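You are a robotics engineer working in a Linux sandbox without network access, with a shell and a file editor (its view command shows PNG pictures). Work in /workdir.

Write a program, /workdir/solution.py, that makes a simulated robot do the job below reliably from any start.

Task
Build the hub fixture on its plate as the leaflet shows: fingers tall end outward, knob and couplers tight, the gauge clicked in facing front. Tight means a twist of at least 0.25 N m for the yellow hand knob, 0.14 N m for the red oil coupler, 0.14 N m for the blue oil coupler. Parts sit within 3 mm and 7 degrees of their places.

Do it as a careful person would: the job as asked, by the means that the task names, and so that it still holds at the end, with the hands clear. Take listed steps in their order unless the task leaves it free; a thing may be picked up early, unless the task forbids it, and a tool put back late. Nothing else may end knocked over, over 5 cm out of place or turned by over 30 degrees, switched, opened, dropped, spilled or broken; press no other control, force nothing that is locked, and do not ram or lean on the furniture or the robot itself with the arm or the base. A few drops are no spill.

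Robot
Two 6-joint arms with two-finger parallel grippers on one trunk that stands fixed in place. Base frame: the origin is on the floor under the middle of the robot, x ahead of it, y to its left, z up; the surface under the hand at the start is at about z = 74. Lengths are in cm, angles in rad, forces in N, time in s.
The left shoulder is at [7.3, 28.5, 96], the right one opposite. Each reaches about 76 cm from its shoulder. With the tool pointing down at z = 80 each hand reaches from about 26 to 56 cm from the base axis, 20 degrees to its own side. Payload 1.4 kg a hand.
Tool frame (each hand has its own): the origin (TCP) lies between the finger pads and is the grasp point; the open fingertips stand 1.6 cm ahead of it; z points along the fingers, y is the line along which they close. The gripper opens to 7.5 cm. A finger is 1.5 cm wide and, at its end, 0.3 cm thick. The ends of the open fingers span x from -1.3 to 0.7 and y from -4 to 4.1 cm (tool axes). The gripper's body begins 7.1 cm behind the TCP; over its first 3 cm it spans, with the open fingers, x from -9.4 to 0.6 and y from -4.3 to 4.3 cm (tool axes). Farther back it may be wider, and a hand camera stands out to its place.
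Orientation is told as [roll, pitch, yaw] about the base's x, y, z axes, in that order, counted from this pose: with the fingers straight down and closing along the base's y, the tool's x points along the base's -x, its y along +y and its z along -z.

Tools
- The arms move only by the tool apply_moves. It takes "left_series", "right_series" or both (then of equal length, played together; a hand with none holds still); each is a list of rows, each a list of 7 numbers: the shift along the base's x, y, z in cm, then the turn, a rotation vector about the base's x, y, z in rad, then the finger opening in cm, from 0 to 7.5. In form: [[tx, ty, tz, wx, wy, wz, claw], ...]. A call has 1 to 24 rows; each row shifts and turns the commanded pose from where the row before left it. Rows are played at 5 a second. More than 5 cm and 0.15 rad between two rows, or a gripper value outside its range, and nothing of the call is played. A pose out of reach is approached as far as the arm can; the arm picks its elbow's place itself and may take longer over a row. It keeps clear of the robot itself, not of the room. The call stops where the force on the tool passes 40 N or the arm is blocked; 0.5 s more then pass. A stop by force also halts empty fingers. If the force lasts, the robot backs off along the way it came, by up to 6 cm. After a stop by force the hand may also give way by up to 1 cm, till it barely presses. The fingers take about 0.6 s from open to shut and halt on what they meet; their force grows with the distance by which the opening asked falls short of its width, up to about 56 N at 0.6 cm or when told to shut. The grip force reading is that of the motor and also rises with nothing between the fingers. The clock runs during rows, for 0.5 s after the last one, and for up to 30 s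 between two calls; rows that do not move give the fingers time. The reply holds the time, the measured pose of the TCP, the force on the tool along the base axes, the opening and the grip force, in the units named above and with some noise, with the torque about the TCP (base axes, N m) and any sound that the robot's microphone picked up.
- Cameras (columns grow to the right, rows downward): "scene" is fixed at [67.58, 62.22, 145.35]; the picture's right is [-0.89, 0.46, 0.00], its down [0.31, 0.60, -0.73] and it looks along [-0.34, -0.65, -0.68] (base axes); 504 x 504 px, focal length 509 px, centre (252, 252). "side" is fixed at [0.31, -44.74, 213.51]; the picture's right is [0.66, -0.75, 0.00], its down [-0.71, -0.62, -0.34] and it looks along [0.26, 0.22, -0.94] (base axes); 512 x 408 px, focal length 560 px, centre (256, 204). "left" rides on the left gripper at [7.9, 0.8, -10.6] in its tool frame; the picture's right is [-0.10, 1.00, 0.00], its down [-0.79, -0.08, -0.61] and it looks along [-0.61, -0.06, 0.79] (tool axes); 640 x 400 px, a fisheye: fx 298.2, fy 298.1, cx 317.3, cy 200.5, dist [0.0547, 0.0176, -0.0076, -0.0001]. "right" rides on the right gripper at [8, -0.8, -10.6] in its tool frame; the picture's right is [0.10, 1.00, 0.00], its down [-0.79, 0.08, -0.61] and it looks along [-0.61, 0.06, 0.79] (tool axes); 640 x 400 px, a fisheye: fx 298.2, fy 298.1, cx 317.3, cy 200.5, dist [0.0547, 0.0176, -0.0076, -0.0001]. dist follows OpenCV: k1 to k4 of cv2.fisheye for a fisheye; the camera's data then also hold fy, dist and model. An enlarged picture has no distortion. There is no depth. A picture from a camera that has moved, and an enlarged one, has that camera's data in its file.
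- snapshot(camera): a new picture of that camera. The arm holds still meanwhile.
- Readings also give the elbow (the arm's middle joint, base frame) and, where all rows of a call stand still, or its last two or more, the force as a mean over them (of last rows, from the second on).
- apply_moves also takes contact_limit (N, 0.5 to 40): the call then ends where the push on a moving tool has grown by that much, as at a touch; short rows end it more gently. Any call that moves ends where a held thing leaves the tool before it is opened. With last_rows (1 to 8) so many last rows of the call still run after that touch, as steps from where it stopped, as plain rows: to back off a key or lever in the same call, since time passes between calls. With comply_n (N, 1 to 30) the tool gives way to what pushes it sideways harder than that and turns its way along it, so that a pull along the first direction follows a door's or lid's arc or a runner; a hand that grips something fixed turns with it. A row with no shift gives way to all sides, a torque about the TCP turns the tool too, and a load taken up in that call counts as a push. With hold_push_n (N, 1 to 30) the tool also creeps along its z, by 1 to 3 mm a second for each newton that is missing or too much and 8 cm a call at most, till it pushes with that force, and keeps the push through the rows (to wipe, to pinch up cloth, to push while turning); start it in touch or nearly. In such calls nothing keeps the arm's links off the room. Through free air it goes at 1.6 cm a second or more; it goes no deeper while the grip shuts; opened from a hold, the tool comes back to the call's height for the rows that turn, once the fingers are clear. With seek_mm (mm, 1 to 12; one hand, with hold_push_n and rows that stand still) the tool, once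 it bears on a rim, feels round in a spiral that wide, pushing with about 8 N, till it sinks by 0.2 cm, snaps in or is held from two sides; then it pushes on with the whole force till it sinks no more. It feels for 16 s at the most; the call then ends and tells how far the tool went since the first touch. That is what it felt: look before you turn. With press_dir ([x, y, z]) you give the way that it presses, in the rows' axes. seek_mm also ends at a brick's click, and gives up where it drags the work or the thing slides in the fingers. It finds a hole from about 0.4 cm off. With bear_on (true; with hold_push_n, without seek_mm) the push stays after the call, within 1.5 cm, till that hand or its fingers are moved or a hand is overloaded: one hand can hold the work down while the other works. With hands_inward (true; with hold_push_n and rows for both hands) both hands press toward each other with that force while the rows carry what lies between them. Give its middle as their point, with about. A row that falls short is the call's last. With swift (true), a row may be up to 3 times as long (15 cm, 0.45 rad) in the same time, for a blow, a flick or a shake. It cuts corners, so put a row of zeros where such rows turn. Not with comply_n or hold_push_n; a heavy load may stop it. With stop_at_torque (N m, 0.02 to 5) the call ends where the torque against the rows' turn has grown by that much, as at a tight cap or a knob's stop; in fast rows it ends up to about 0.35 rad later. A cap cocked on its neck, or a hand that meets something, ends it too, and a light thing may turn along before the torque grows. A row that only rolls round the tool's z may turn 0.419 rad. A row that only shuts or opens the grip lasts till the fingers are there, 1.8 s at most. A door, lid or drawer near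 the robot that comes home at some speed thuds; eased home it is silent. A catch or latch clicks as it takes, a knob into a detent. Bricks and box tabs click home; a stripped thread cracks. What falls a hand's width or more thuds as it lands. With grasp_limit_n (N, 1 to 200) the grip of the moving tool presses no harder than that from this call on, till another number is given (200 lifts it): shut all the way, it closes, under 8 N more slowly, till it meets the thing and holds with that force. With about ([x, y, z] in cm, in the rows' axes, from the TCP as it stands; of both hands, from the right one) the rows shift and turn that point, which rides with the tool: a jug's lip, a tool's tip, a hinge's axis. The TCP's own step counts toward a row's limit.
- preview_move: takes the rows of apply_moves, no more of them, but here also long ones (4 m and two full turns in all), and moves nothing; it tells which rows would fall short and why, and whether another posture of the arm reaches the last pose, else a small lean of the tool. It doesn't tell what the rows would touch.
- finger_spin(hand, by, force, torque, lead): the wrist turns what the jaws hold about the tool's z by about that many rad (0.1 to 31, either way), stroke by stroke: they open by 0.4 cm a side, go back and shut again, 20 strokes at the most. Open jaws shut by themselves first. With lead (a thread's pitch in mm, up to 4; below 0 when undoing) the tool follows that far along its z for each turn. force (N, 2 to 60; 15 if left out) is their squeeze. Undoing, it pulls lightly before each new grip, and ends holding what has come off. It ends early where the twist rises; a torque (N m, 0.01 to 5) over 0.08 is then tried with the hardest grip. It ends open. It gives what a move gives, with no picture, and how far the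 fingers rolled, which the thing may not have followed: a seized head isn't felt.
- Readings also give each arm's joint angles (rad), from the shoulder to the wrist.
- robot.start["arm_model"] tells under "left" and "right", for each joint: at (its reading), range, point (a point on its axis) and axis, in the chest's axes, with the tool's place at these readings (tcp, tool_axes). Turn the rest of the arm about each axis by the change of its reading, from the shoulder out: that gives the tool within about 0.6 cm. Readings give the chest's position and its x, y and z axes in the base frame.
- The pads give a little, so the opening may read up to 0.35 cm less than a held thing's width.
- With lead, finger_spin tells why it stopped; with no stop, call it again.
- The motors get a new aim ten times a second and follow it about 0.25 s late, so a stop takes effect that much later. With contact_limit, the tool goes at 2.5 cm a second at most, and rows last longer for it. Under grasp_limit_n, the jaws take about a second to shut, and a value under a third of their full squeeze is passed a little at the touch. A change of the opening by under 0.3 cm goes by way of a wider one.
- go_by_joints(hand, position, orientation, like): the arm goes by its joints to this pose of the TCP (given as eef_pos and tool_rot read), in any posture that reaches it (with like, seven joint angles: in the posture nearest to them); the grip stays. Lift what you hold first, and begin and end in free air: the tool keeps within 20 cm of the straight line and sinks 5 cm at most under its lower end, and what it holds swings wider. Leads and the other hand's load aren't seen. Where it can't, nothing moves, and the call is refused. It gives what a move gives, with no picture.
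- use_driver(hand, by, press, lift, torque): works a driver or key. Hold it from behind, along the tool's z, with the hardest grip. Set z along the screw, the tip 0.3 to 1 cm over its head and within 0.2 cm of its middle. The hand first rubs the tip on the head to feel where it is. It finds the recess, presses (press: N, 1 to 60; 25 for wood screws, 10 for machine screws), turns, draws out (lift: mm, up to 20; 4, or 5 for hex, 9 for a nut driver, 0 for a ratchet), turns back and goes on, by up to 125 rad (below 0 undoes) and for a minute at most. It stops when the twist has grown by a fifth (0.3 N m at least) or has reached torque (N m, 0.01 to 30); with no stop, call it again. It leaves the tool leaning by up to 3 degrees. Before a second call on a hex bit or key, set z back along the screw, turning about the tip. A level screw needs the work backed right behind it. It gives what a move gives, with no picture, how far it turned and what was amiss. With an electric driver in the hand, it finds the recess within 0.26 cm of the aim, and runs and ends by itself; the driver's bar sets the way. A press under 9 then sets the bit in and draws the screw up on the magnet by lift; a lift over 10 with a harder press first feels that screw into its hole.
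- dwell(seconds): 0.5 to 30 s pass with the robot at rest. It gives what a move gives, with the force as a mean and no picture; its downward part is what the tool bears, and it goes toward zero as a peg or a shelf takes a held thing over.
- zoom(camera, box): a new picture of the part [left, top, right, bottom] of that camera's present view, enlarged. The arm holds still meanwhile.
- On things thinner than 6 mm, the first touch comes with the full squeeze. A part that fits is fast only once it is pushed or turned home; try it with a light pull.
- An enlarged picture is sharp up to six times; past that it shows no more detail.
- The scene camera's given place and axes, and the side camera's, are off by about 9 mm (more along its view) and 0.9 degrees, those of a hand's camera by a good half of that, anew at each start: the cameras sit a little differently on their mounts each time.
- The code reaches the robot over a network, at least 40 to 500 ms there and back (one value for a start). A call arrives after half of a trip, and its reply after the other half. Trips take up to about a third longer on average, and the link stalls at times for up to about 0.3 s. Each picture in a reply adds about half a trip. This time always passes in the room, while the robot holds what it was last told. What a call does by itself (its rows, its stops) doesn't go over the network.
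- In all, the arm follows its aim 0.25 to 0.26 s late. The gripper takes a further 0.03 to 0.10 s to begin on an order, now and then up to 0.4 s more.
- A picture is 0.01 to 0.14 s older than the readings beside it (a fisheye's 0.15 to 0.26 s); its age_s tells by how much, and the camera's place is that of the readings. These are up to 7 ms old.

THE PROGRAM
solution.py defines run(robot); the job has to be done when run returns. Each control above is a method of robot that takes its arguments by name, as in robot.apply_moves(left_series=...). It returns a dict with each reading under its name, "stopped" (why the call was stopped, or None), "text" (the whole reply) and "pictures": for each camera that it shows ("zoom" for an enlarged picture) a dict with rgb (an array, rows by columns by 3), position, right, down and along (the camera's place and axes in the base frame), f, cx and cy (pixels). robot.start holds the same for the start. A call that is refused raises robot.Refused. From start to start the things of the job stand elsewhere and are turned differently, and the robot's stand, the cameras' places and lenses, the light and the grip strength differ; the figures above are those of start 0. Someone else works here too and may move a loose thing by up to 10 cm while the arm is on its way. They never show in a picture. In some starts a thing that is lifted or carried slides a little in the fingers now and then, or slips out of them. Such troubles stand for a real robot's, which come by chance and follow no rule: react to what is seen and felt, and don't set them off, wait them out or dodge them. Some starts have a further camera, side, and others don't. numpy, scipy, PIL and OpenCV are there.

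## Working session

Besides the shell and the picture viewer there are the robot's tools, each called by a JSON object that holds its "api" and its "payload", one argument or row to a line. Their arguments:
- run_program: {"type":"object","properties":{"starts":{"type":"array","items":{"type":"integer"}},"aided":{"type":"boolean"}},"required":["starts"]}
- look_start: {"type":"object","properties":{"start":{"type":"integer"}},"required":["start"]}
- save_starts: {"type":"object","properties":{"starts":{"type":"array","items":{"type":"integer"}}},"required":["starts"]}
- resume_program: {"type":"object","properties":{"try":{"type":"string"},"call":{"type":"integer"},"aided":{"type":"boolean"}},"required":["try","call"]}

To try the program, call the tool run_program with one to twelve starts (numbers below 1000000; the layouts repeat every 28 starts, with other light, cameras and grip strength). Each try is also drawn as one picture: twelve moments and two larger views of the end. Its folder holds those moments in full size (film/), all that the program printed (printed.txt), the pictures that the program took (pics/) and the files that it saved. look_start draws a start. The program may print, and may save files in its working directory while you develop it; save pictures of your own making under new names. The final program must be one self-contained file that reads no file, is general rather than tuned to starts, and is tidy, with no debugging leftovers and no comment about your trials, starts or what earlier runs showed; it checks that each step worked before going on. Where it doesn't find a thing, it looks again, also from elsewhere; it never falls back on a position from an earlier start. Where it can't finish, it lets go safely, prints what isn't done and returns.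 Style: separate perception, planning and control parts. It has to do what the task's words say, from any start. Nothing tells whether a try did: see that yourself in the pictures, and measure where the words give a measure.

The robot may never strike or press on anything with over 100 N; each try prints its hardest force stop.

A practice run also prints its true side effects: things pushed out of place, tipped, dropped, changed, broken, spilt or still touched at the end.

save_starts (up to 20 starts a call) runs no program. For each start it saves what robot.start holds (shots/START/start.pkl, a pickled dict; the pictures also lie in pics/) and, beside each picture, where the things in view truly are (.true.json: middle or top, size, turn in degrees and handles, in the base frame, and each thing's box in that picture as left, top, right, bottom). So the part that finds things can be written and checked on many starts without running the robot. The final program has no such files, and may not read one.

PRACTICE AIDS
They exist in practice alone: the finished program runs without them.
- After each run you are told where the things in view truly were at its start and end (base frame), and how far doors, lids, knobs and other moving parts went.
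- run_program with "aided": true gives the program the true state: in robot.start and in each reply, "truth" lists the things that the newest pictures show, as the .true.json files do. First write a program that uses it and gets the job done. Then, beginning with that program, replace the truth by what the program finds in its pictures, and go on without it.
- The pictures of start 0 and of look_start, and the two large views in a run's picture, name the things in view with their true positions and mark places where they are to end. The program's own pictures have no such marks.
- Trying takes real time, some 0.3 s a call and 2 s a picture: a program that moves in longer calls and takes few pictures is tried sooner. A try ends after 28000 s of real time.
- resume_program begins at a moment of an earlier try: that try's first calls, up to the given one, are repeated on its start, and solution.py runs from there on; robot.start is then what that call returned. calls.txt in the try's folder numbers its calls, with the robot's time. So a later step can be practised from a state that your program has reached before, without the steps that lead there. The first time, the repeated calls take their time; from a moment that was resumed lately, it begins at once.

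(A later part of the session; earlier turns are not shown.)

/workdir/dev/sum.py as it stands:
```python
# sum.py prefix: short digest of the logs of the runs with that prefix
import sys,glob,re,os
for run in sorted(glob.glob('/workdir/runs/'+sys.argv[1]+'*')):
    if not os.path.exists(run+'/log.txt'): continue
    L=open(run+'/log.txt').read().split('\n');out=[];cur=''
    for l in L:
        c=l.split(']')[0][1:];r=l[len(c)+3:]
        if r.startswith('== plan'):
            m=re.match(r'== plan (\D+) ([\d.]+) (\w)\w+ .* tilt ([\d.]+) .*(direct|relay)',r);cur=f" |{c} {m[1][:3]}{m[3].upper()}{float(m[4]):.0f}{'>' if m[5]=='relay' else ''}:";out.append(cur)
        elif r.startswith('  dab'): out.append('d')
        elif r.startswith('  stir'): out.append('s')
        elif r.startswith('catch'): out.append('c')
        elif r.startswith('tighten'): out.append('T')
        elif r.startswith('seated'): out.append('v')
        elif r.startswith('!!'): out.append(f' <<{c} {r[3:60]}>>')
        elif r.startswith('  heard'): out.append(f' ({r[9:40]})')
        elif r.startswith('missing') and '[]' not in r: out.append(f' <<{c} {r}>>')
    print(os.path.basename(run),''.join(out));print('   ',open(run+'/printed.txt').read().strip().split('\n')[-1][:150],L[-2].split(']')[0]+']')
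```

{"api": "run_program", "payload": {
  "starts": [0,9]
}}

```text
start 0: the program ran to its end; ended at 1379 s after 664 calls; force stops 0; side effects: none; picture: runs/036_start0/film.png
truly, at the start (base frame, cm): steel dowel middle [28.8, 6.6, 75.4], turned -17.0 degrees; brass stop pin middle [45.6, -33.4, 75.8], turned -6.0 degrees; steel dowel middle [22.0, -18.0, 75.4], turned -93.0 degrees; brass stop pin middle [30.8, -23.5, 75.8], turned 180.0 degrees; grey fixture body middle [48.6, 5.1, 75.6], turned -166.0 degrees; rest finger middle [34.0, -31.8, 75.7], turned 1.0 degrees; rest finger middle [33.2, -36.9, 75.7], turned -18.0 degrees; rest finger middle [39.8, -36.3, 75.7], turned 3.0 degrees; rest finger middle [40.5, -43.6, 75.7], turned -32.0 degrees; rest finger middle [55.4, -23.9, 75.7], turned -10.0 degrees; rest finger middle [50.1, -37.9, 75.7], turned -26.0 degrees; rest finger middle [58.2, -37.8, 75.7], turned 16.0 degrees; rest finger middle [49.3, -47.5, 75.7], turned -27.0 degrees; red spring middle [33.0, 10.3, 75.1], turned 8.0 degrees; slotted collet middle [50.1, 30.3, 75.7], turned 132.0 degrees; black spreader cone middle [23.1, -9.5, 75.2], turned -97.0 degrees
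truly, at the end (base frame, cm): steel dowel middle [44.6, -16.1, 76.0], turned -63.0 degrees; brass stop pin middle [47.6, -8.9, 78.5], turned 130.0 degrees; steel dowel middle [40.4, -5.9, 76.0], turned -94.0 degrees; brass stop pin middle [37.4, -13.1, 78.5], turned -79.0 degrees; grey fixture body middle [42.5, -11.0, 77.6], turned 90.0 degrees; rest finger middle [45.7, -7.8, 78.3], turned 45.0 degrees; rest finger middle [47.0, -11.0, 78.3], turned 0.0 degrees; rest finger middle [42.5, -15.5, 78.3], turned -90.0 degrees; rest finger middle [45.7, -14.2, 78.3], turned -45.0 degrees; rest finger middle [39.2, -14.3, 78.3], turned -134.0 degrees; rest finger middle [42.5, -6.3, 78.3], turned 90.0 degrees; rest finger middle [37.9, -11.0, 78.3], turned 180.0 degrees; rest finger middle [39.3, -7.7, 78.3], turned 135.0 degrees; red spring middle [42.5, -11.0, 79.5], turned -23.0 degrees; slotted collet middle [42.5, -11.0, 80.1], turned 87.0 degrees; black spreader cone middle [42.5, -11.0, 81.9], turned 8.0 degrees
body: no way is found to bring a body to its place
knob tightened to 0.47 N m
red coupler tightened to 0.38 N m
blue coupler tightened to 0.34 N m
the fixture is built

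start 9: the program ran to its end; ended at 1959 s after 649 calls; force stops 0; side effects: none; picture: runs/036_start9/film.png
truly, at the start (base frame, cm): steel dowel middle [47.7, -6.3, 75.4], turned -54.0 degrees; brass stop pin middle [37.0, -22.0, 75.8], turned 107.0 degrees; steel dowel middle [48.4, -23.6, 75.4], turned 32.0 degrees; brass stop pin middle [59.3, -45.5, 75.8], turned 142.0 degrees; grey fixture body middle [62.5, 8.1, 75.6], turned -72.0 degrees; rest finger middle [54.7, -29.2, 75.7], turned 13.0 degrees; rest finger middle [64.3, -29.5, 75.7], turned -35.0 degrees; rest finger middle [55.5, -33.2, 75.7], turned 13.0 degrees; rest finger middle [54.9, -48.7, 75.7], turned 3.0 degrees; rest finger middle [55.3, -37.8, 75.7], turned 9.0 degrees; rest finger middle [65.3, -33.1, 75.7], turned 5.0 degrees; rest finger middle [49.1, -34.1, 75.7], turned -31.0 degrees; rest finger middle [67.3, -50.8, 75.7], turned -12.0 degrees; red spring middle [41.7, -24.4, 75.1], turned 69.0 degrees; slotted collet middle [60.2, 35.3, 75.7], turned -137.0 degrees; black spreader cone middle [43.2, 11.4, 75.2], turned -162.0 degrees
truly, at the end (base frame, cm): steel dowel middle [59.6, -16.0, 76.0], turned -34.0 degrees; brass stop pin middle [37.0, -22.0, 75.8], turned 107.0 degrees; steel dowel middle [55.4, -5.9, 76.0], turned 66.0 degrees; brass stop pin middle [59.3, -45.5, 75.8], turned 142.0 degrees; grey fixture body middle [57.5, -10.9, 77.6], turned 90.0 degrees; rest finger middle [54.7, -29.2, 75.7], turned 13.0 degrees; rest finger middle [64.3, -29.5, 75.7], turned -35.0 degrees; rest finger middle [47.5, -54.6, 74.6], turned -97.0 degrees; rest finger middle [60.8, -7.7, 78.3], turned 45.0 degrees; rest finger middle [55.3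, -37.8, 75.7], turned 9.0 degrees; rest finger middle [65.3, -33.1, 75.7], turned 5.0 degrees; rest finger middle [62.2, -10.9, 78.3], turned 0.0 degrees; rest finger middle [67.3, -50.8, 75.7], turned -12.0 degrees; red spring middle [41.7, -24.4, 75.1], turned 69.0 degrees; slotted collet middle [60.2, 35.3, 75.7], turned -137.0 degrees; black spreader cone middle [43.2, 11.4, 75.2], turned -162.0 degrees
body: the body does not go in
body: the body does not go in
finger: the finger is not between the pads
finger: the finger is not between the pads
finger: the finger is not between the pads
finger: the finger is not between the pads
finger: the finger is not between the pads
finger: the finger is not between the pads
finger: the finger is not between the pads
finger: the finger is not between the pads
finger: the finger is not between the pads
finger: the finger is not between the pads
finger: the finger is not between the pads
finger: the finger is not between the pads
finger: the finger is not between the pads
finger: the finger is not between the pads
finger: the finger is not between the pads
finger: the finger is not between the pads
finger: the finger is not between the pads
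finger: the finger is not between the pads
finger: the finger is not between the pads
finger: the finger is not between the pads
finger: the finger is not between the pads
finger: the finger is not between the pads
finger: the finger is not between the pads
finger: the finger is not between the pads
finger: the finger is not between the pads
finger: the finger is not between the pads
finger: the finger is not between the pads
finger: the finger is not between the pads
finger: the finger is not between the pads
finger: the finger is not between the pads
finger: the finger is not between the pads
finger: the finger is not between the pads
finger: the finger is not between the pads
finger: the finger is not between the pads
finger: the finger is not between the pads
finger: the fingers do not get round the finger
finger: the finger is not between the pads
giving up on the finger
not done: 6 x finger, 2 x pin, 1 x spring, 1 x collet, 1 x cone, 1 x knob, 1 x red coupler, 1 x blue coupler, 1 x gauge
```

```bash
cd /workdir; python dev/sum.py 036
```

```text
036_start0  |78 dowR0:dv |94 dowR0:dv <<111 no way is found to bring a body to its place>> |115 bodR24:ddv |134 finR0:dsdsdsdv |156 finR0:dv |172 finR0:dsv |189 finR0:dv |207 finR0:dv |224 finR8:dv |241 finR16>: |257 finR0:dv |274 finR16>: |288 finR0:dddsv |323 pinR8:dv |339 pinR8:dv |355 sprR8:dsdsdv |375 colL32:ddv |394 conR20:dv |414 knoL32:dcTv |535 redR0:dsdscTv |589 bluR0:dsdscTv |642 gauR0:ds (snap)v
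    the fixture is built [662]
036_start9  |104 dowR24:dsv |121 dowR40:dsdsv |140 bodL48: |143 bodL32>: |157 bodR40:dsdsdsdsdsdsdsdsdsdsdsdsdsdsdsds <<212 the body does not go in>> |223 bodR32:dsdsdsdsdsdsdsdsdsdsdsddsdsdsds <<276 the body does not go in>> |287 bodR32: |289 bodR32:ddv |307 finR32:dsdv |325 finR32:dsdsdsdsdsvv |358 finR16>: |372 finR32: <<378 the finger is not between the pads>> |379 finR32: |381 finR32: <<387 the finger is not between the pads>> |388 finR32: |390 finR32: <<396 the finger is not between the pads>> |397 finR32: <<403 the finger is not between the pads>> |404 finR32: <<410 the finger is not between the pads>> |411 finR32: <<417 the finger is not between the pads>> |418 finR32: <<424 the finger is not between the pads>> |425 finR32: <<431 the finger is not between the pads>> |432 finR32: <<438 the finger is not between the pads>> |439 finR32: <<445 the finger is not between the pads>> |446 finR32: <<453 the finger is not between the pads>> |454 finR32: <<460 the finger is not between the pads>> |461 finR32: <<467 the finger is not between the pads>> |468 finR32: <<476 the finger is not between the pads>> |477 finR32: <<483 the finger is not between the pads>> |484 finR32: <<490 the finger is not between the pads>> |491 finR32: <<497 the finger is not between the pads>> |498 finR32: <<504 the finger is not between the pads>> |505 finR32: <<511 the finger is not between the pads>> |512 finR32: <<518 the finger is not between the pads>> |519 finR32: <<525 the finger is not between the pads>> |526 finR32: <<532 the finger is not between the pads>> |533 finR32: <<541 the finger is not between the pads>> |542 finR32: <<549 the finger is not between the pads>> |550 finR32: <<556 the finger is not between the pads>> |557 finR32: <<564 the finger is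 not between the pads>> |565 finR32: <<571 the finger is not between the pads>> |572 finR32: <<578 the finger is not between the pads>> |579 finR32: <<586 the finger is not between the pads>> |587 finR32: <<595 the finger is not between the pads>> |596 finR32: <<602 the finger is not between the pads>> |603 finR32: <<609 the finger is not between the pads>> |610 finR32: <<616 the finger is not between the pads>> |617 finR32: <<624 the finger is not between the pads>> |625 finR32: <<633 the finger is not between the pads>> |634 finR32: <<640 the fingers do not get round the finger>> |641 finR32: <<647 the finger is not between the pads>>
    not done: 6 x finger, 2 x pin, 1 x spring, 1 x collet, 1 x cone, 1 x knob, 1 x red coupler, 1 x blue coupler, 1 x gauge [647]
```

```bash
cd /workdir; ls; wc -l src/*.py dev/hooks.py; cat dev/mk.sh; ls runs | tail -5; cat dev/hooks.py
```

```text
__pycache__
dev
pics
runs
shots
solution.py
src
start0
w
   237 src/a_geometry.py
   210 src/b_models.py
   141 src/c_linkage.py
   236 src/d_edges.py
   100 src/e_scene.py
   193 src/f_finding.py
    73 src/g_planning.py
   196 src/h_grasps.py
   146 src/i_arm.py
   141 src/k_job.py
   187 src/l_handling.py
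   234 src/m_screwing.py
    79 src/n_run.py
    41 dev/hooks.py
  2214 total
#!/bin/bash
cd /workdir; cat src/*.py "$@" > solution.py; python -m py_compile solution.py && wc -l solution.py
033_start0
034_start0
035_start0
036_start0
036_start9
import pickle,time,os
np.set_printoptions(precision=3,suppress=True,linewidth=200)
_notes=[0]
def note(view,tag,items,*info,others=()):
    im=cv2.resize(view.rgb[...,::-1],None,fx=1,fy=1);im=cv2.LUT(im,(255*(np.arange(256)/255)**0.8).astype(np.uint8))
    for k,(shape,frame) in enumerate(items):
        if frame is None: continue
        _,px,_,_=seen_edges(view,shape,inverse(view.frame)@frame,others)
        for p in px: cv2.circle(im,(int(round(p[0]*16)),int(round(p[1]*16))),13,[(0,255,0),(0,0,255),(255,0,255),(0,255,255)][k%4],-1,cv2.LINE_AA,4)
    cv2.putText(im,f'{_notes[0]} c{Spy.calls} {tag} '+' '.join(f'{x:.2f}' if isinstance(x,float) else str(x) for x in info),(4,18),0,0.6,(0,255,255),2)
    os.makedirs('n',exist_ok=True);cv2.imwrite(f'n/{_notes[0]:03d}_{tag.replace(" ","_")}.jpg',im);_notes[0]+=1
def log(*a):
    with open('log.txt','a') as f: print(f'[{Spy.calls}]',*[f'{x:.2f}' if isinstance(x,float) else x for x in a],file=f)
class Spy:
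    calls=0;robot=None
    def __getattr__(self,name):
        if name.startswith('__'): raise AttributeError(name)
        f=getattr(Spy.robot,name)
        if not callable(f) or name=='Refused': return f
        def call(**k):
            r=f(**k);Spy.calls+=1
            if r.get('stopped'): log('  stopped:',name,r['stopped'])
            if r.get('heard'): log('  heard:',r['heard'])
            return r
        return call
_named={k:v for k,v in globals().items() if isinstance(v,(Shape,Kind))}
_named.update({k+'.shape':v.shape for k,v in list(_named.items()) if isinstance(v,Kind)})
_ids={id(v):k for k,v in _named.items()}
class _P(pickle.Pickler):
    def persistent_id(self,o):
        if isinstance(o,View): o.forget()
        if isinstance(o,Spy): return 'spy'
        if isinstance(o,type) and o.__name__ in globals() and globals()[o.__name__] is o: return 'class:'+o.__name__
        return _ids.get(id(o))
class _U(pickle.Unpickler):
    def persistent_load(self,k): return Spy() if k=='spy' else globals()[k[6:]] if k.startswith('class:') else _named[k]
def checkpoint(state,tag=''):
    with open(f'state_{Spy.calls}.pkl','wb') as f: _P(f).dump((Spy.calls,state))
    log('checkpoint',tag,'cpu',time.process_time())
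def restore(path):
    Spy.calls,state=_U(open(path,'rb')).load();return state
```

```bash
cd /workdir; cat src/l_handling.py
```

```text
class Load:
    """A part in a hand: its pose in the tool frame as last seen, and as it was taken."""

    def __init__(self, part, hold, held):
        self.part, self.kind, self.arm, self.grip, self.width = part, part.kind, hold.arm, hold.grip, hold.grip.width
        self.origin, self.held, self.taken = part.frame, held, held

    @property
    def frame(self):
        return self.arm.tool @ self.held

    def tool_for(self, frame, height=0.0):
        return shifted(frame, height * UP) @ inverse(self.held)

    def height_over(self, frame):
        return self.frame[2, 3] - frame[2, 3]

    @property
    def gripped(self):
        return -0.45 < self.arm.gap - self.width < 0.2


class Handler(Workshop):
    """Taking parts up and putting them down."""

    def __init__(self, robot):
        super().__init__(robot)
        self.load, self.last_seen = None, None

    def forget(self, part):
        self.last_seen = part.middle
        self.scene.parts.remove(part)

    def refind(self, arm, part):
        """Look closely at a loose part and take over where it is now; one that is gone is forgotten."""
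        kind = part.kind
        view = arm.look(part.middle, max(7, 2.8 * kind.radius))
        paint = unexplained(view, self.scene, kind.colour, [part])
        score, frame = match_part(view, self.scene, kind, [part.frame], 1.3, paint, [part])
        note(view, "refind", [(kind.shape, frame)], score)  #D
        log("refind", kind.name, score, twist_of(inverse(part.frame) @ frame))  #D
        if score < SURE - 0.06:
            self.forget(part)
            raise Trouble(f"the {kind.name} is not where it was")
        part.move(frame)

    def take(self, hold):
        """Pick a part up. Gives False, with the hand still empty, if the part's place calls for a new plan."""
        arm, part, kind, planned = hold.arm, hold.site.part, hold.site.kind, hold.site.frame
        squared = inverse(planned) @ hold.frame
        arm.opening = hold.opening
        self.travel(arm, arm.linkage.joints(shifted(hold.frame @ hold.grip.tool, hold.site.rise * UP)))
        self.refind(arm, part)
        tool = part.frame @ squared @ hold.grip.tool
        shift, swing = np.linalg.norm(twist_of(inverse(planned) @ part.frame).reshape(2, 3), axis=1)
        if (shift > 1.0 or swing > 0.15 or joint_margin(arm.linkage.joints(tool)) < 0.02
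                or hold.site.room(arm.linkage, tool, hold.opening) < -0.08):
            return False
        clear = max(1.0, part.high[2] + 0.5 - carry(tool, PAD)[:, 2].min())
        arm.glide(shifted(tool, clear * UP))
        for high in (clear, 1.0, 1.0):
            arm.descend(tool, high, step=0.6)
            miss = carry(inverse(tool), carry(arm.tool, TIP)) - TIP
            log("  at grasp", miss, turn_vector(arm.tool[:3, :3] @ tool[:3, :3].T) / DEG)  #D
            if np.abs(miss).max() > 0.6 or np.abs(miss).max() < 0.2:
                break
        if np.abs(miss).max() > 0.35:
            raise Trouble(f"the fingers do not get round the {kind.name}")
        arm.grip(0, kind.force)
        log("gripped", kind.name, arm.gap, arm.reply[arm.side + "_finger_force"])  #D
        held = inverse(arm.tool) @ part.frame @ squared
        held[1, 3] = inverse(hold.grip.tool)[1, 3]
        load = Load(part, hold, held)
        if not load.gripped:
            arm.grip(hold.opening, kind.force)
            raise Trouble(f"the {kind.name} is not between the pads")
        self.load, arm.point, arm.lift = load, carry(held, kind.middle), kind.weight
        arm.glide(shifted(arm.tool, hold.site.rise * UP), 1.5)
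        self.sight_load()
        return True

    def sight_load(self, view=None):
        """See how the load sits in the hand."""
        load = self.load
        view = view or load.arm.look(carry(load.frame, load.kind.middle), max(6, 2.8 * load.kind.radius))
        tool = view.linkage.tool(view.joints)
        fit = fit_held(view, load.kind, load.taken, self.scene.screens(view, carry(tool, TIP), [load.part]))
        note(view, "held", [(load.kind.shape, fit.frame)], fit.support, fit.count)  #D
        log("held", fit.support, fit.count, (fit.frame - tool @ load.taken)[:3, 3], turn_vector((inverse(tool) @ fit.frame)[:3, :3] @ load.taken[:3, :3].T) / DEG, load.arm.gap)  #D
        if fit.support > 0.45:
            load.held = inverse(tool) @ fit.frame
            if np.linalg.norm((load.held - load.taken)[:3, 3]) > 0.15:
                load.taken = load.held
        load.part.move(tool @ load.held)
        if not load.gripped or fit.support < 0.3:
            raise Trouble(f"the {load.kind.name} is not in the hand as it should be")

    def bring(self, frame, height):
        """Carry the load to this height above a pose."""
        load, linkage = self.load, self.load.arm.linkage
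        if (min(joint_margin(linkage.joints(load.tool_for(frame, rise))) for rise in (0, height)) < 0
                or posture_room(self.scene, linkage, linkage.joints(load.tool_for(frame)), load.width,
                                skip=[load.part], enough=0) < -0.3):
            raise Trouble(f"the {load.kind.name} cannot be put there as it is held")
        self.travel(load.arm, linkage.joints(load.tool_for(frame, height + 1.2)),
                    carry(load.held, load.kind.skin), [load.part])
        load.arm.descend(load.tool_for(frame, height), 1.2)
        load.part.move(load.frame)

    def release(self, opening, rise):
        """Stop pushing, let go and rise clear."""
        load, arm = self.load, self.load.arm
        arm.lift = 0.0
        arm.follow([arm.joints], free=False)
        load.part.move(load.frame)
        arm.grip(opening, load.kind.force)
        self.load = None
        arm.rise(rise)

    def set_down(self, frame, opening):
        """Let the load rest in this pose on the table."""
        load = self.load
        self.bring(frame, 1.5)
        self.sight_load()
        load.arm.descend(load.tool_for(frame), 1.5, -0.5, free=False)
        log("set down", (load.frame - frame)[:3, 3], load.arm.reply[load.arm.side + "_ft_force"])  #D
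        rests = shifted(frame, (load.frame - frame)[:3, 3] * (1, 1, 0))
        self.release(opening, HOVER)
        load.part.move(rests)

    def put_aside(self):
        """Put the load on a free spot of the table, upright if that can be done, else as it hangs in the hand."""
        load, arm = self.load, self.load.arm
        grip = load.grip._replace(tool=inverse(load.held))
        for rotation in (np.eye(3), load.origin[:3, :3], load.frame[:3, :3]):
            lift = -(load.kind.shape.corners @ rotation.T)[:, 2].min() * UP
            for spot in handy_spots(self.scene, load.part, [arm], load.frame[:3, 3], 4):
                for yaw in np.array([0, 45, -45, 90, -90, 135, -135, 180]) * DEG:
                    site = Site(self.scene, load.kind, pose(spot + lift, about_z(yaw) @ rotation))
                    site.skip.append(load.part)
                    hold = site.hold(arm, grip, 4)
                    if hold:
                        return self.set_down(hold.frame, hold.opening + 0.5)
        raise Trouble(f"there is no place to put the {load.kind.name} down")

    def abandon(self):
        """Give up a load that is gone or hangs in an unknown way: let go of what is left low over the table."""
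        load, arm = self.load, self.load.arm
        self.load, arm.lift = None, 0.0
        load.part.move(load.frame)
        self.forget(load.part)
        if arm.gap > 0.4:
            for spot in handy_spots(self.scene, load.part, [arm], arm.tool[:3, 3], 1):
                heading = math.atan2(*(spot - arm.linkage.shoulder)[1::-1])
                low = pad_on(spot + 0.6 * load.kind.height * UP, heading, 15 * DEG)
                self.last_seen = spot
                self.travel(arm, arm.linkage.joints(shifted(low, HOVER * UP)))
                arm.glide(low, 1.0, free=False)
        arm.grip(min(OPEN, load.width + 1.0))

    def recover(self):
        """After trouble: get the hand clear, put down what it still holds, and look for what has gone astray."""
        load = self.load
        if load:
            try:
                load.arm.lift = load.kind.weight
                load.arm.grip(0, load.kind.force)
                if load.gripped:
                    load.arm.rise(self.clearance(load))
                    self.sight_load()
                    self.put_aside()
            except Trouble as trouble:
                log("!! while putting aside:", trouble)  #D
            if self.load:
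                self.abandon()
        if self.busy:
            self.busy.rise(max(2.0, TABLE_Z + 14 - self.busy.tool[2, 3]))
        near, self.last_seen = self.last_seen, None
        if near is not None:
            self.search(near)

    def clearance(self, load):
        """How far the load must rise to come free of the fixture."""
        on_stud = np.linalg.norm((load.frame - self.scene.plate)[:2, 3]) < 1.5
        return max(2.5, on_stud * (STUD_HEIGHT + 1.5 - load.height_over(self.scene.plate)))
```

```bash
cd /workdir; cat src/m_screwing.py src/n_run.py
```

```text
class Wrench:
    """Turns a part in the hand about its upright axis, stroke by stroke."""

    STEP = 7.5 * DEG

    def __init__(self, scene, load, seat):
        self.load, self.arm, self.seat, self.tool = load, load.arm, seat, load.tool_for(seat)
        self.opening, self.needed = min(OPEN, load.width + 1.7), TIGHT[load.kind]
        self.height, self.angle, self.idle = load.height_over(seat), 0.0, [0.06]
        back, forth = (self._reach(scene, sign) for sign in (1, -1))
        steps = min(20, back + forth)
        steps -= steps % 6 if load.kind.period and steps >= 6 else 0
        self.last = -self.STEP * round(steps * forth / max(1, back + forth))
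        self.first = self.last + self.STEP * steps
        log("span", self.first / DEG, self.last / DEG)  #D

    def _joints(self, angle, height):
        return self.arm.linkage.joints(shifted(turned(self.tool, about_z(angle), self.seat[:3, 3]), height * UP))

    def _reach(self, scene, sign):
        """For how many steps the open hand can swing this way."""
        for steps, height in itertools.product(range(1, 21), (self.height, -0.2)):
            joints = self._joints(sign * steps * self.STEP, height)
            if joint_margin(joints) < 0.06 or posture_room(scene, self.arm.linkage, joints, self.opening,
                                                           skip=[self.load.part], enough=0.1) < 0:
                return steps - 1
        return 20

    def swing(self, angle, push=0.0, free=False, **options):
        angles = np.linspace(self.angle, angle, 1 + max(1, round(abs(angle - self.angle) / self.STEP)))[1:]
        try:
            self.arm.follow([self._joints(each, self.height - push) for each in angles], free=free, **options)
        finally:
            self.angle = yaw_of(self.arm.tool @ inverse(self.tool))

    def catch(self):
        """Start the thread and try it with a light pull; gives whether it holds."""
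        self.swing(min(self.first, self.last + 75 * DEG), 0.6)
        self.swing(self.last, 0.7)
        self.height = min(self.height, self.load.height_over(self.seat))
        self.swing(self.last, -1.4)
        risen = self.load.height_over(self.seat) - self.height
        log("catch", self.height, risen, self.arm.reply[self.arm.side + "_ft_force"])  #D
        self.swing(self.last if risen < 0.65 else 0.0, 0 if risen < 0.65 else -1.4)
        return risen < 0.65

    def regrip(self):
        self.arm.lift = 0.0
        self.arm.grip(self.opening)
        self.swing(self.first, free=True)
        self.arm.grip(0)
        if not self.load.gripped:
            raise Trouble(f"the pads do not find the {self.load.kind.name}")

    @property
    def twist(self):
        """The torque that the part bears, less what the joints' friction adds to the reading."""
        return self.arm.torque - np.median(self.idle)

    def stroke(self):
        """Turn as far as the hand can; gives whether the part has begun to resist."""
        start, resists = self.angle, False
        try:
            self.swing(self.last, 0.3, stop_at_torque=self.needed + 0.1)
            resists = self.twist > self.needed
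            self.idle += [] if resists else [self.arm.torque]
        except Stopped:
            resists = True
        self.height = max(0.0, self.height - PITCH * (start - self.angle) / FULL)
        log("stroke", self.angle / DEG, self.height, (self.load.frame - self.seat)[:3, 3], self.arm.torque, self.arm.gap)  #D
        return resists

    def tighten(self):
        """Go on in small steps until the twist is well over what is needed or the pads slip; gives the twist."""
        twists = []
        if self.angle < self.last + 20 * DEG:
            self.regrip()
        for aim in np.arange(self.angle - 4 * DEG, self.last, -4 * DEG)[:10]:
            self.swing(aim)
            twists.append(self.twist)
            if len(twists) > 1 and min(twists[-2:]) > 1.4 * self.needed + 0.08:
                break
            if len(twists) > 3 and max(twists[-2:]) < 0.6 * self.needed:
                break
        log("tighten", np.array(twists), np.median(self.idle))  #D
        return max(map(min, twists, twists[1:]), default=0.0)

    def run_home(self):
        """Screw the part down and tighten it; gives the twist that it has borne."""
        for _ in range(math.ceil(FULL * (self.height / PITCH + 4) / max(self.first - self.last, self.STEP))):
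            self.regrip()
            twist = self.tighten() if self.stroke() else 0.0
            if twist > 1.25 * self.needed + 0.04:
                return twist
        raise Trouble(f"the {self.load.kind.name} does not come tight")


class Fitter(Handler):
    """Putting parts into their seats and seeing that they sit."""

    def sight_fixture(self, view, point):
        """The small motion that takes the fixture, near a point, to where this picture shows it."""
        frame = pose(point)
        shape, others = self.scene.assembly(frame)
        fit = fit_shape(view, shape, frame, [0.2, 0.2, 0.15, 0.004, 0.004, 0.005], reaches_for(view, point, 0.6), others)
        note(view, "base", [(shape, fit.frame)], fit.support, fit.count, others=others)  #D
        log("base", fit.support, fit.count, twist_of(inverse(frame) @ fit.frame))  #D
        return fit.frame @ inverse(frame) if fit.support > 0.4 else np.eye(4)

    def line_up(self, hold):
        """Bring the load over its seat; gives the seat as the camera sees it from there."""
        load, rim = self.load, RIMS[self.load.kind][0]
        self.bring(hold.frame, rim + 1.3)
        view = load.arm.look(carry(hold.frame, (0, 0, rim + 1.0)), max(13, 3.5 * load.kind.radius))
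        self.sight_load(view)
        return self.sight_fixture(view, carry(hold.frame, (0, 0, rim))) @ hold.frame

    def stir(self, seat, height, radius, spin):
        """Rub the load round on what it rests on, aiming at this height above the seat."""
        load, shares = self.load, np.linspace(0, 1, 17)[1:]
        frames = [seat @ upright(size * radius * math.cos(angle), size * radius * math.sin(angle), 0,
                                 size * spin * math.sin(1.5 * angle))
                  for size, angle in zip(np.minimum(1, 1.3 * np.sin(math.pi * shares)), 2 * FULL * shares)]
        load.arm.follow([load.arm.linkage.joints(load.tool_for(frame, height)) for frame in frames], free=False)

    def enter(self, seat, rim, attempts):
        """Come down on a rim this high above the seat, farther out with each attempt; gives whether the load passes."""
        load, arm, bias = self.load, self.load.arm, np.zeros(3)
        if load.height_over(seat) > rim + 2:
            arm.glide(load.tool_for(seat, rim + 0.7), 0.8, free=False)
        for attempt in attempts:
            angle, radius = 2.4 * attempt, 0.07 * math.sqrt(max(0, attempt - 1))
            aim = np.array([radius * math.cos(angle), radius * math.sin(angle), 0])
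            arm.descend(load.tool_for(shifted(seat, aim + bias)), rim + 0.7, rim - 0.8, free=False)
            miss = (load.frame - seat)[:3, 3]
            log("  dab", rim, aim[:2], miss - rim * UP, twist_of(inverse(seat) @ load.frame)[3:] / DEG, arm.reply[arm.side + "_ft_force"])  #D
            if miss[2] > rim + 0.6:
                return False
            if miss[2] > rim - 0.42:
                bias -= 0.6 * (miss - aim) * (1, 1, 0)
                self.stir(shifted(seat, aim + bias), rim - 0.8, 0.25, 2.5 * DEG * (load.kind.period > 1))
                log("  stir", rim, aim[:2], (load.frame - seat)[:3, 3] - rim * UP, twist_of(inverse(seat) @ load.frame)[3:] / DEG, arm.reply[arm.side + "_ft_force"])  #D
            if load.height_over(seat) < rim - 0.42:
                return True
        return False

    def bottom_out(self, seat):
        """Push the load down lightly, wiggling it if it sticks; gives whether it has reached the seat."""
        load = self.load
        load.arm.glide(load.tool_for(seat, -0.7), 0.4, free=False)
        for depth in (1.0, 1.6):
            if load.height_over(seat) > 0.3:
                self.stir(seat, -depth, 0.2, 1.5 * DEG)
        log("after", twist_of(inverse(seat) @ load.frame), load.arm.reply[load.arm.side + "_ft_force"])  #D
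        return load.height_over(seat) < 0.45

    def click_in(self, seat):
        """Press the load home until it is heard to latch, and try it with a light pull."""
        load, arm = self.load, self.load.arm
        for push in (7, 14, 22):
            arm.lift = -push
            arm.glide(load.tool_for(seat), free=False)
            if arm.sounds:
                break
        home = load.height_over(seat)
        for arm.lift in (0.0, load.kind.weight + 4):
            arm.glide(load.tool_for(seat), free=False)
        log("click", push, arm.sounds, home, load.height_over(seat), arm.reply[arm.side + "_ft_force"])  #D
        arm.lift = load.kind.weight
        return load.height_over(seat) < home + 0.03 * push + 0.5

    def insert(self, hold):
        """Lower the load into its seat and let go of it."""
        load = self.load
        for round_ in range(3):
            seat, load.arm.sounds = self.line_up(hold), 0
            if (all(self.enter(seat, rim, range(4 * round_, 4 * round_ + 4)) for rim in RIMS[load.kind])
                    and self.bottom_out(seat) and (load.kind is not GAUGE or self.click_in(seat))):
                return self.release(hold.opening, hold.site.rise)
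            load.arm.rise(self.clearance(load))
        raise Trouble(f"the {load.kind.name} does not go in")

    def screw_in(self, hold):
        """Start the load on its thread, screw it down and tighten it."""
        load, arm = self.load, self.load.arm
        for round_ in range(5):
            seat = self.line_up(hold)
            self.enter(seat, RIMS[load.kind][0], range(2 * round_, 2 * round_ + 2))
            arm.glide(load.tool_for(seat), 0.4, free=False)
            wrench = Wrench(self.scene, load, seat)
            if wrench.catch():
                self.load = None
                load.part.move(hold.site.frame)
                twist = wrench.run_home()
                print(f"{load.kind.name} tightened to {twist:.2f} N m")
                arm.grip(wrench.opening)
                return arm.rise(hold.site.rise)
            arm.rise(self.clearance(load))
        raise Trouble(f"the thread of the {load.kind.name} does not catch")

    def seen_at(self, arm, part):
        """How a part that should be in its seat appears from where the arm stands: its support and its offset."""
        kind, others = part.kind, self.scene.outlines([part, self.scene.fixed["beam"]])
        view = arm.look(part.middle, max(12, 3 * kind.radius))
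        seat = self.sight_fixture(view, part.middle) @ part.frame
        spin = 0.3 if kind is KNOB else 0.02
        fit = fit_shape(view, kind.shape, seat, level_stiffness(seat, 0.04, 0.3, 0.02, spin),
                        reaches_for(view, part.middle, 0.6), others)
        note(view, "seated", [(kind.shape, fit.frame)], fit.support, fit.count, others=others)  #D
        log("seated", kind.name, fit.support, fit.count, twist_of(inverse(seat) @ fit.frame))  #D
        return fit.support * (fit.count > 20), inverse(seat) @ fit.frame

    def check(self, arm, part):
        """Make sure that a part sits in its seat, from other sides too if in doubt; else it is loose or lost again."""
        best = (0.0, None)
        for swing in (None, 0, 60 * DEG, -60 * DEG):
            if swing is not None:
                joints = plan_view(self.scene, arm.linkage, carry(part.frame, (0, 0, part.kind.height)), 20, 60 * DEG,
                                   swing, skip=[part])
                if joints is None:
                    continue
                self.travel(arm, joints)
            support, offset = self.seen_at(arm, part)
            if support > 0.5 and np.linalg.norm(offset[:3, 3]) < 0.28 and lean_of(offset) < 4 * DEG:
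                part.fitted = True
                return
            best = max(best, (support, offset), key=lambda entry: entry[0])
        if best[0] > 0.55:
            part.move(part.frame @ best[1])
        else:
            self.forget(part)
        raise Trouble(f"the {part.kind.name} does not sit in its place")


class Builder(Fitter):
    """Goes through the leaflet's steps in their order."""

    def plan(self, kind):
        """The next move for a part of this kind, and the seat that it is meant for."""
        for seat in self.scene.open_seats(kind):
            target = Site(self.scene, kind, seat, max(4, RIMS[kind][0] + 2.5), care=1.0)
            move = plan_move(self.arms, self.scene.loose(kind), target)
            if move.take:
                return move, target
        for part in self.scene.loose(kind):
            self.forget(part)
        raise Trouble(f"no way is found to bring a {kind.name} to its place")

    def advance(self, kind):
        """Bring one part of this kind to its seat, or to a spot from where that can be done."""
        if not self.scene.loose(kind):
            self.search()
            if not self.scene.loose(kind):
                raise Trouble(f"no {kind.name} is to be found")
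        move, target = self.plan(kind)
        arm, part = move.take.arm, move.take.site.part
        log("== plan", kind.name, move.cost, arm.side, move.take.opening, "tilt", math.acos(min(1, -(move.leave.frame @ move.leave.grip.tool)[2, 2])) / DEG, move.take.grip.cost, "direct" if move.leave.site is target else "relay", part.frame[:3, 3], lean_of(part.frame) / DEG)  #D
        if not self.take(move.take):
            return
        if move.leave.site is not target:
            return self.set_down(move.leave.frame, move.leave.opening)
        (self.screw_in if kind in TIGHT else self.insert)(move.leave)
        part.move(target.frame)
        self.check(arm, part)

    def step(self, kind):
        """Fit all parts of a kind, getting over troubles as long as they are not too many."""
        troubled = False
        for _ in range(10 + 4 * COUNTS[kind]):
            try:
                if troubled:
                    self.recover()
                troubled = False
                if not self.scene.open_seats(kind):
                    return
                checkpoint(self)  #D
                self.advance(kind)
            except Trouble as trouble:
                print(f"{kind.name}: {trouble}")
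                log("!!", trouble)  #D
                troubled = True
        if self.scene.open_seats(kind):
            raise Trouble(f"giving up on the {kind.name}")

    def build(self):
        self.survey()
        for kind in SEATS:
            self.step(kind)

    def withdraw(self):
        """Leave nothing in the hands and take both arms away from the work."""
        if self.load:
            self.last_seen = None
            self.recover()
        for arm in sorted(self.arms, key=lambda arm: arm is not self.busy):
            self.park(arm)

    def undone(self):
        if "plate" not in self.scene.fixed:
            return [kind.name for kind in SEATS]
        return [f"{len(self.scene.open_seats(kind))} x {kind.name}" for kind in SEATS if self.scene.open_seats(kind)]


def run(robot):
    Spy.robot, robot = robot, Spy()  #D
    builder = Builder(robot)
    for stage in (builder.build, builder.withdraw):
        try:
            stage()
        except (Trouble, robot.Refused) as trouble:
            print(trouble)
    undone = builder.undone()
    print("not done: " + ", ".join(undone) if undone else "the fixture is built")
```

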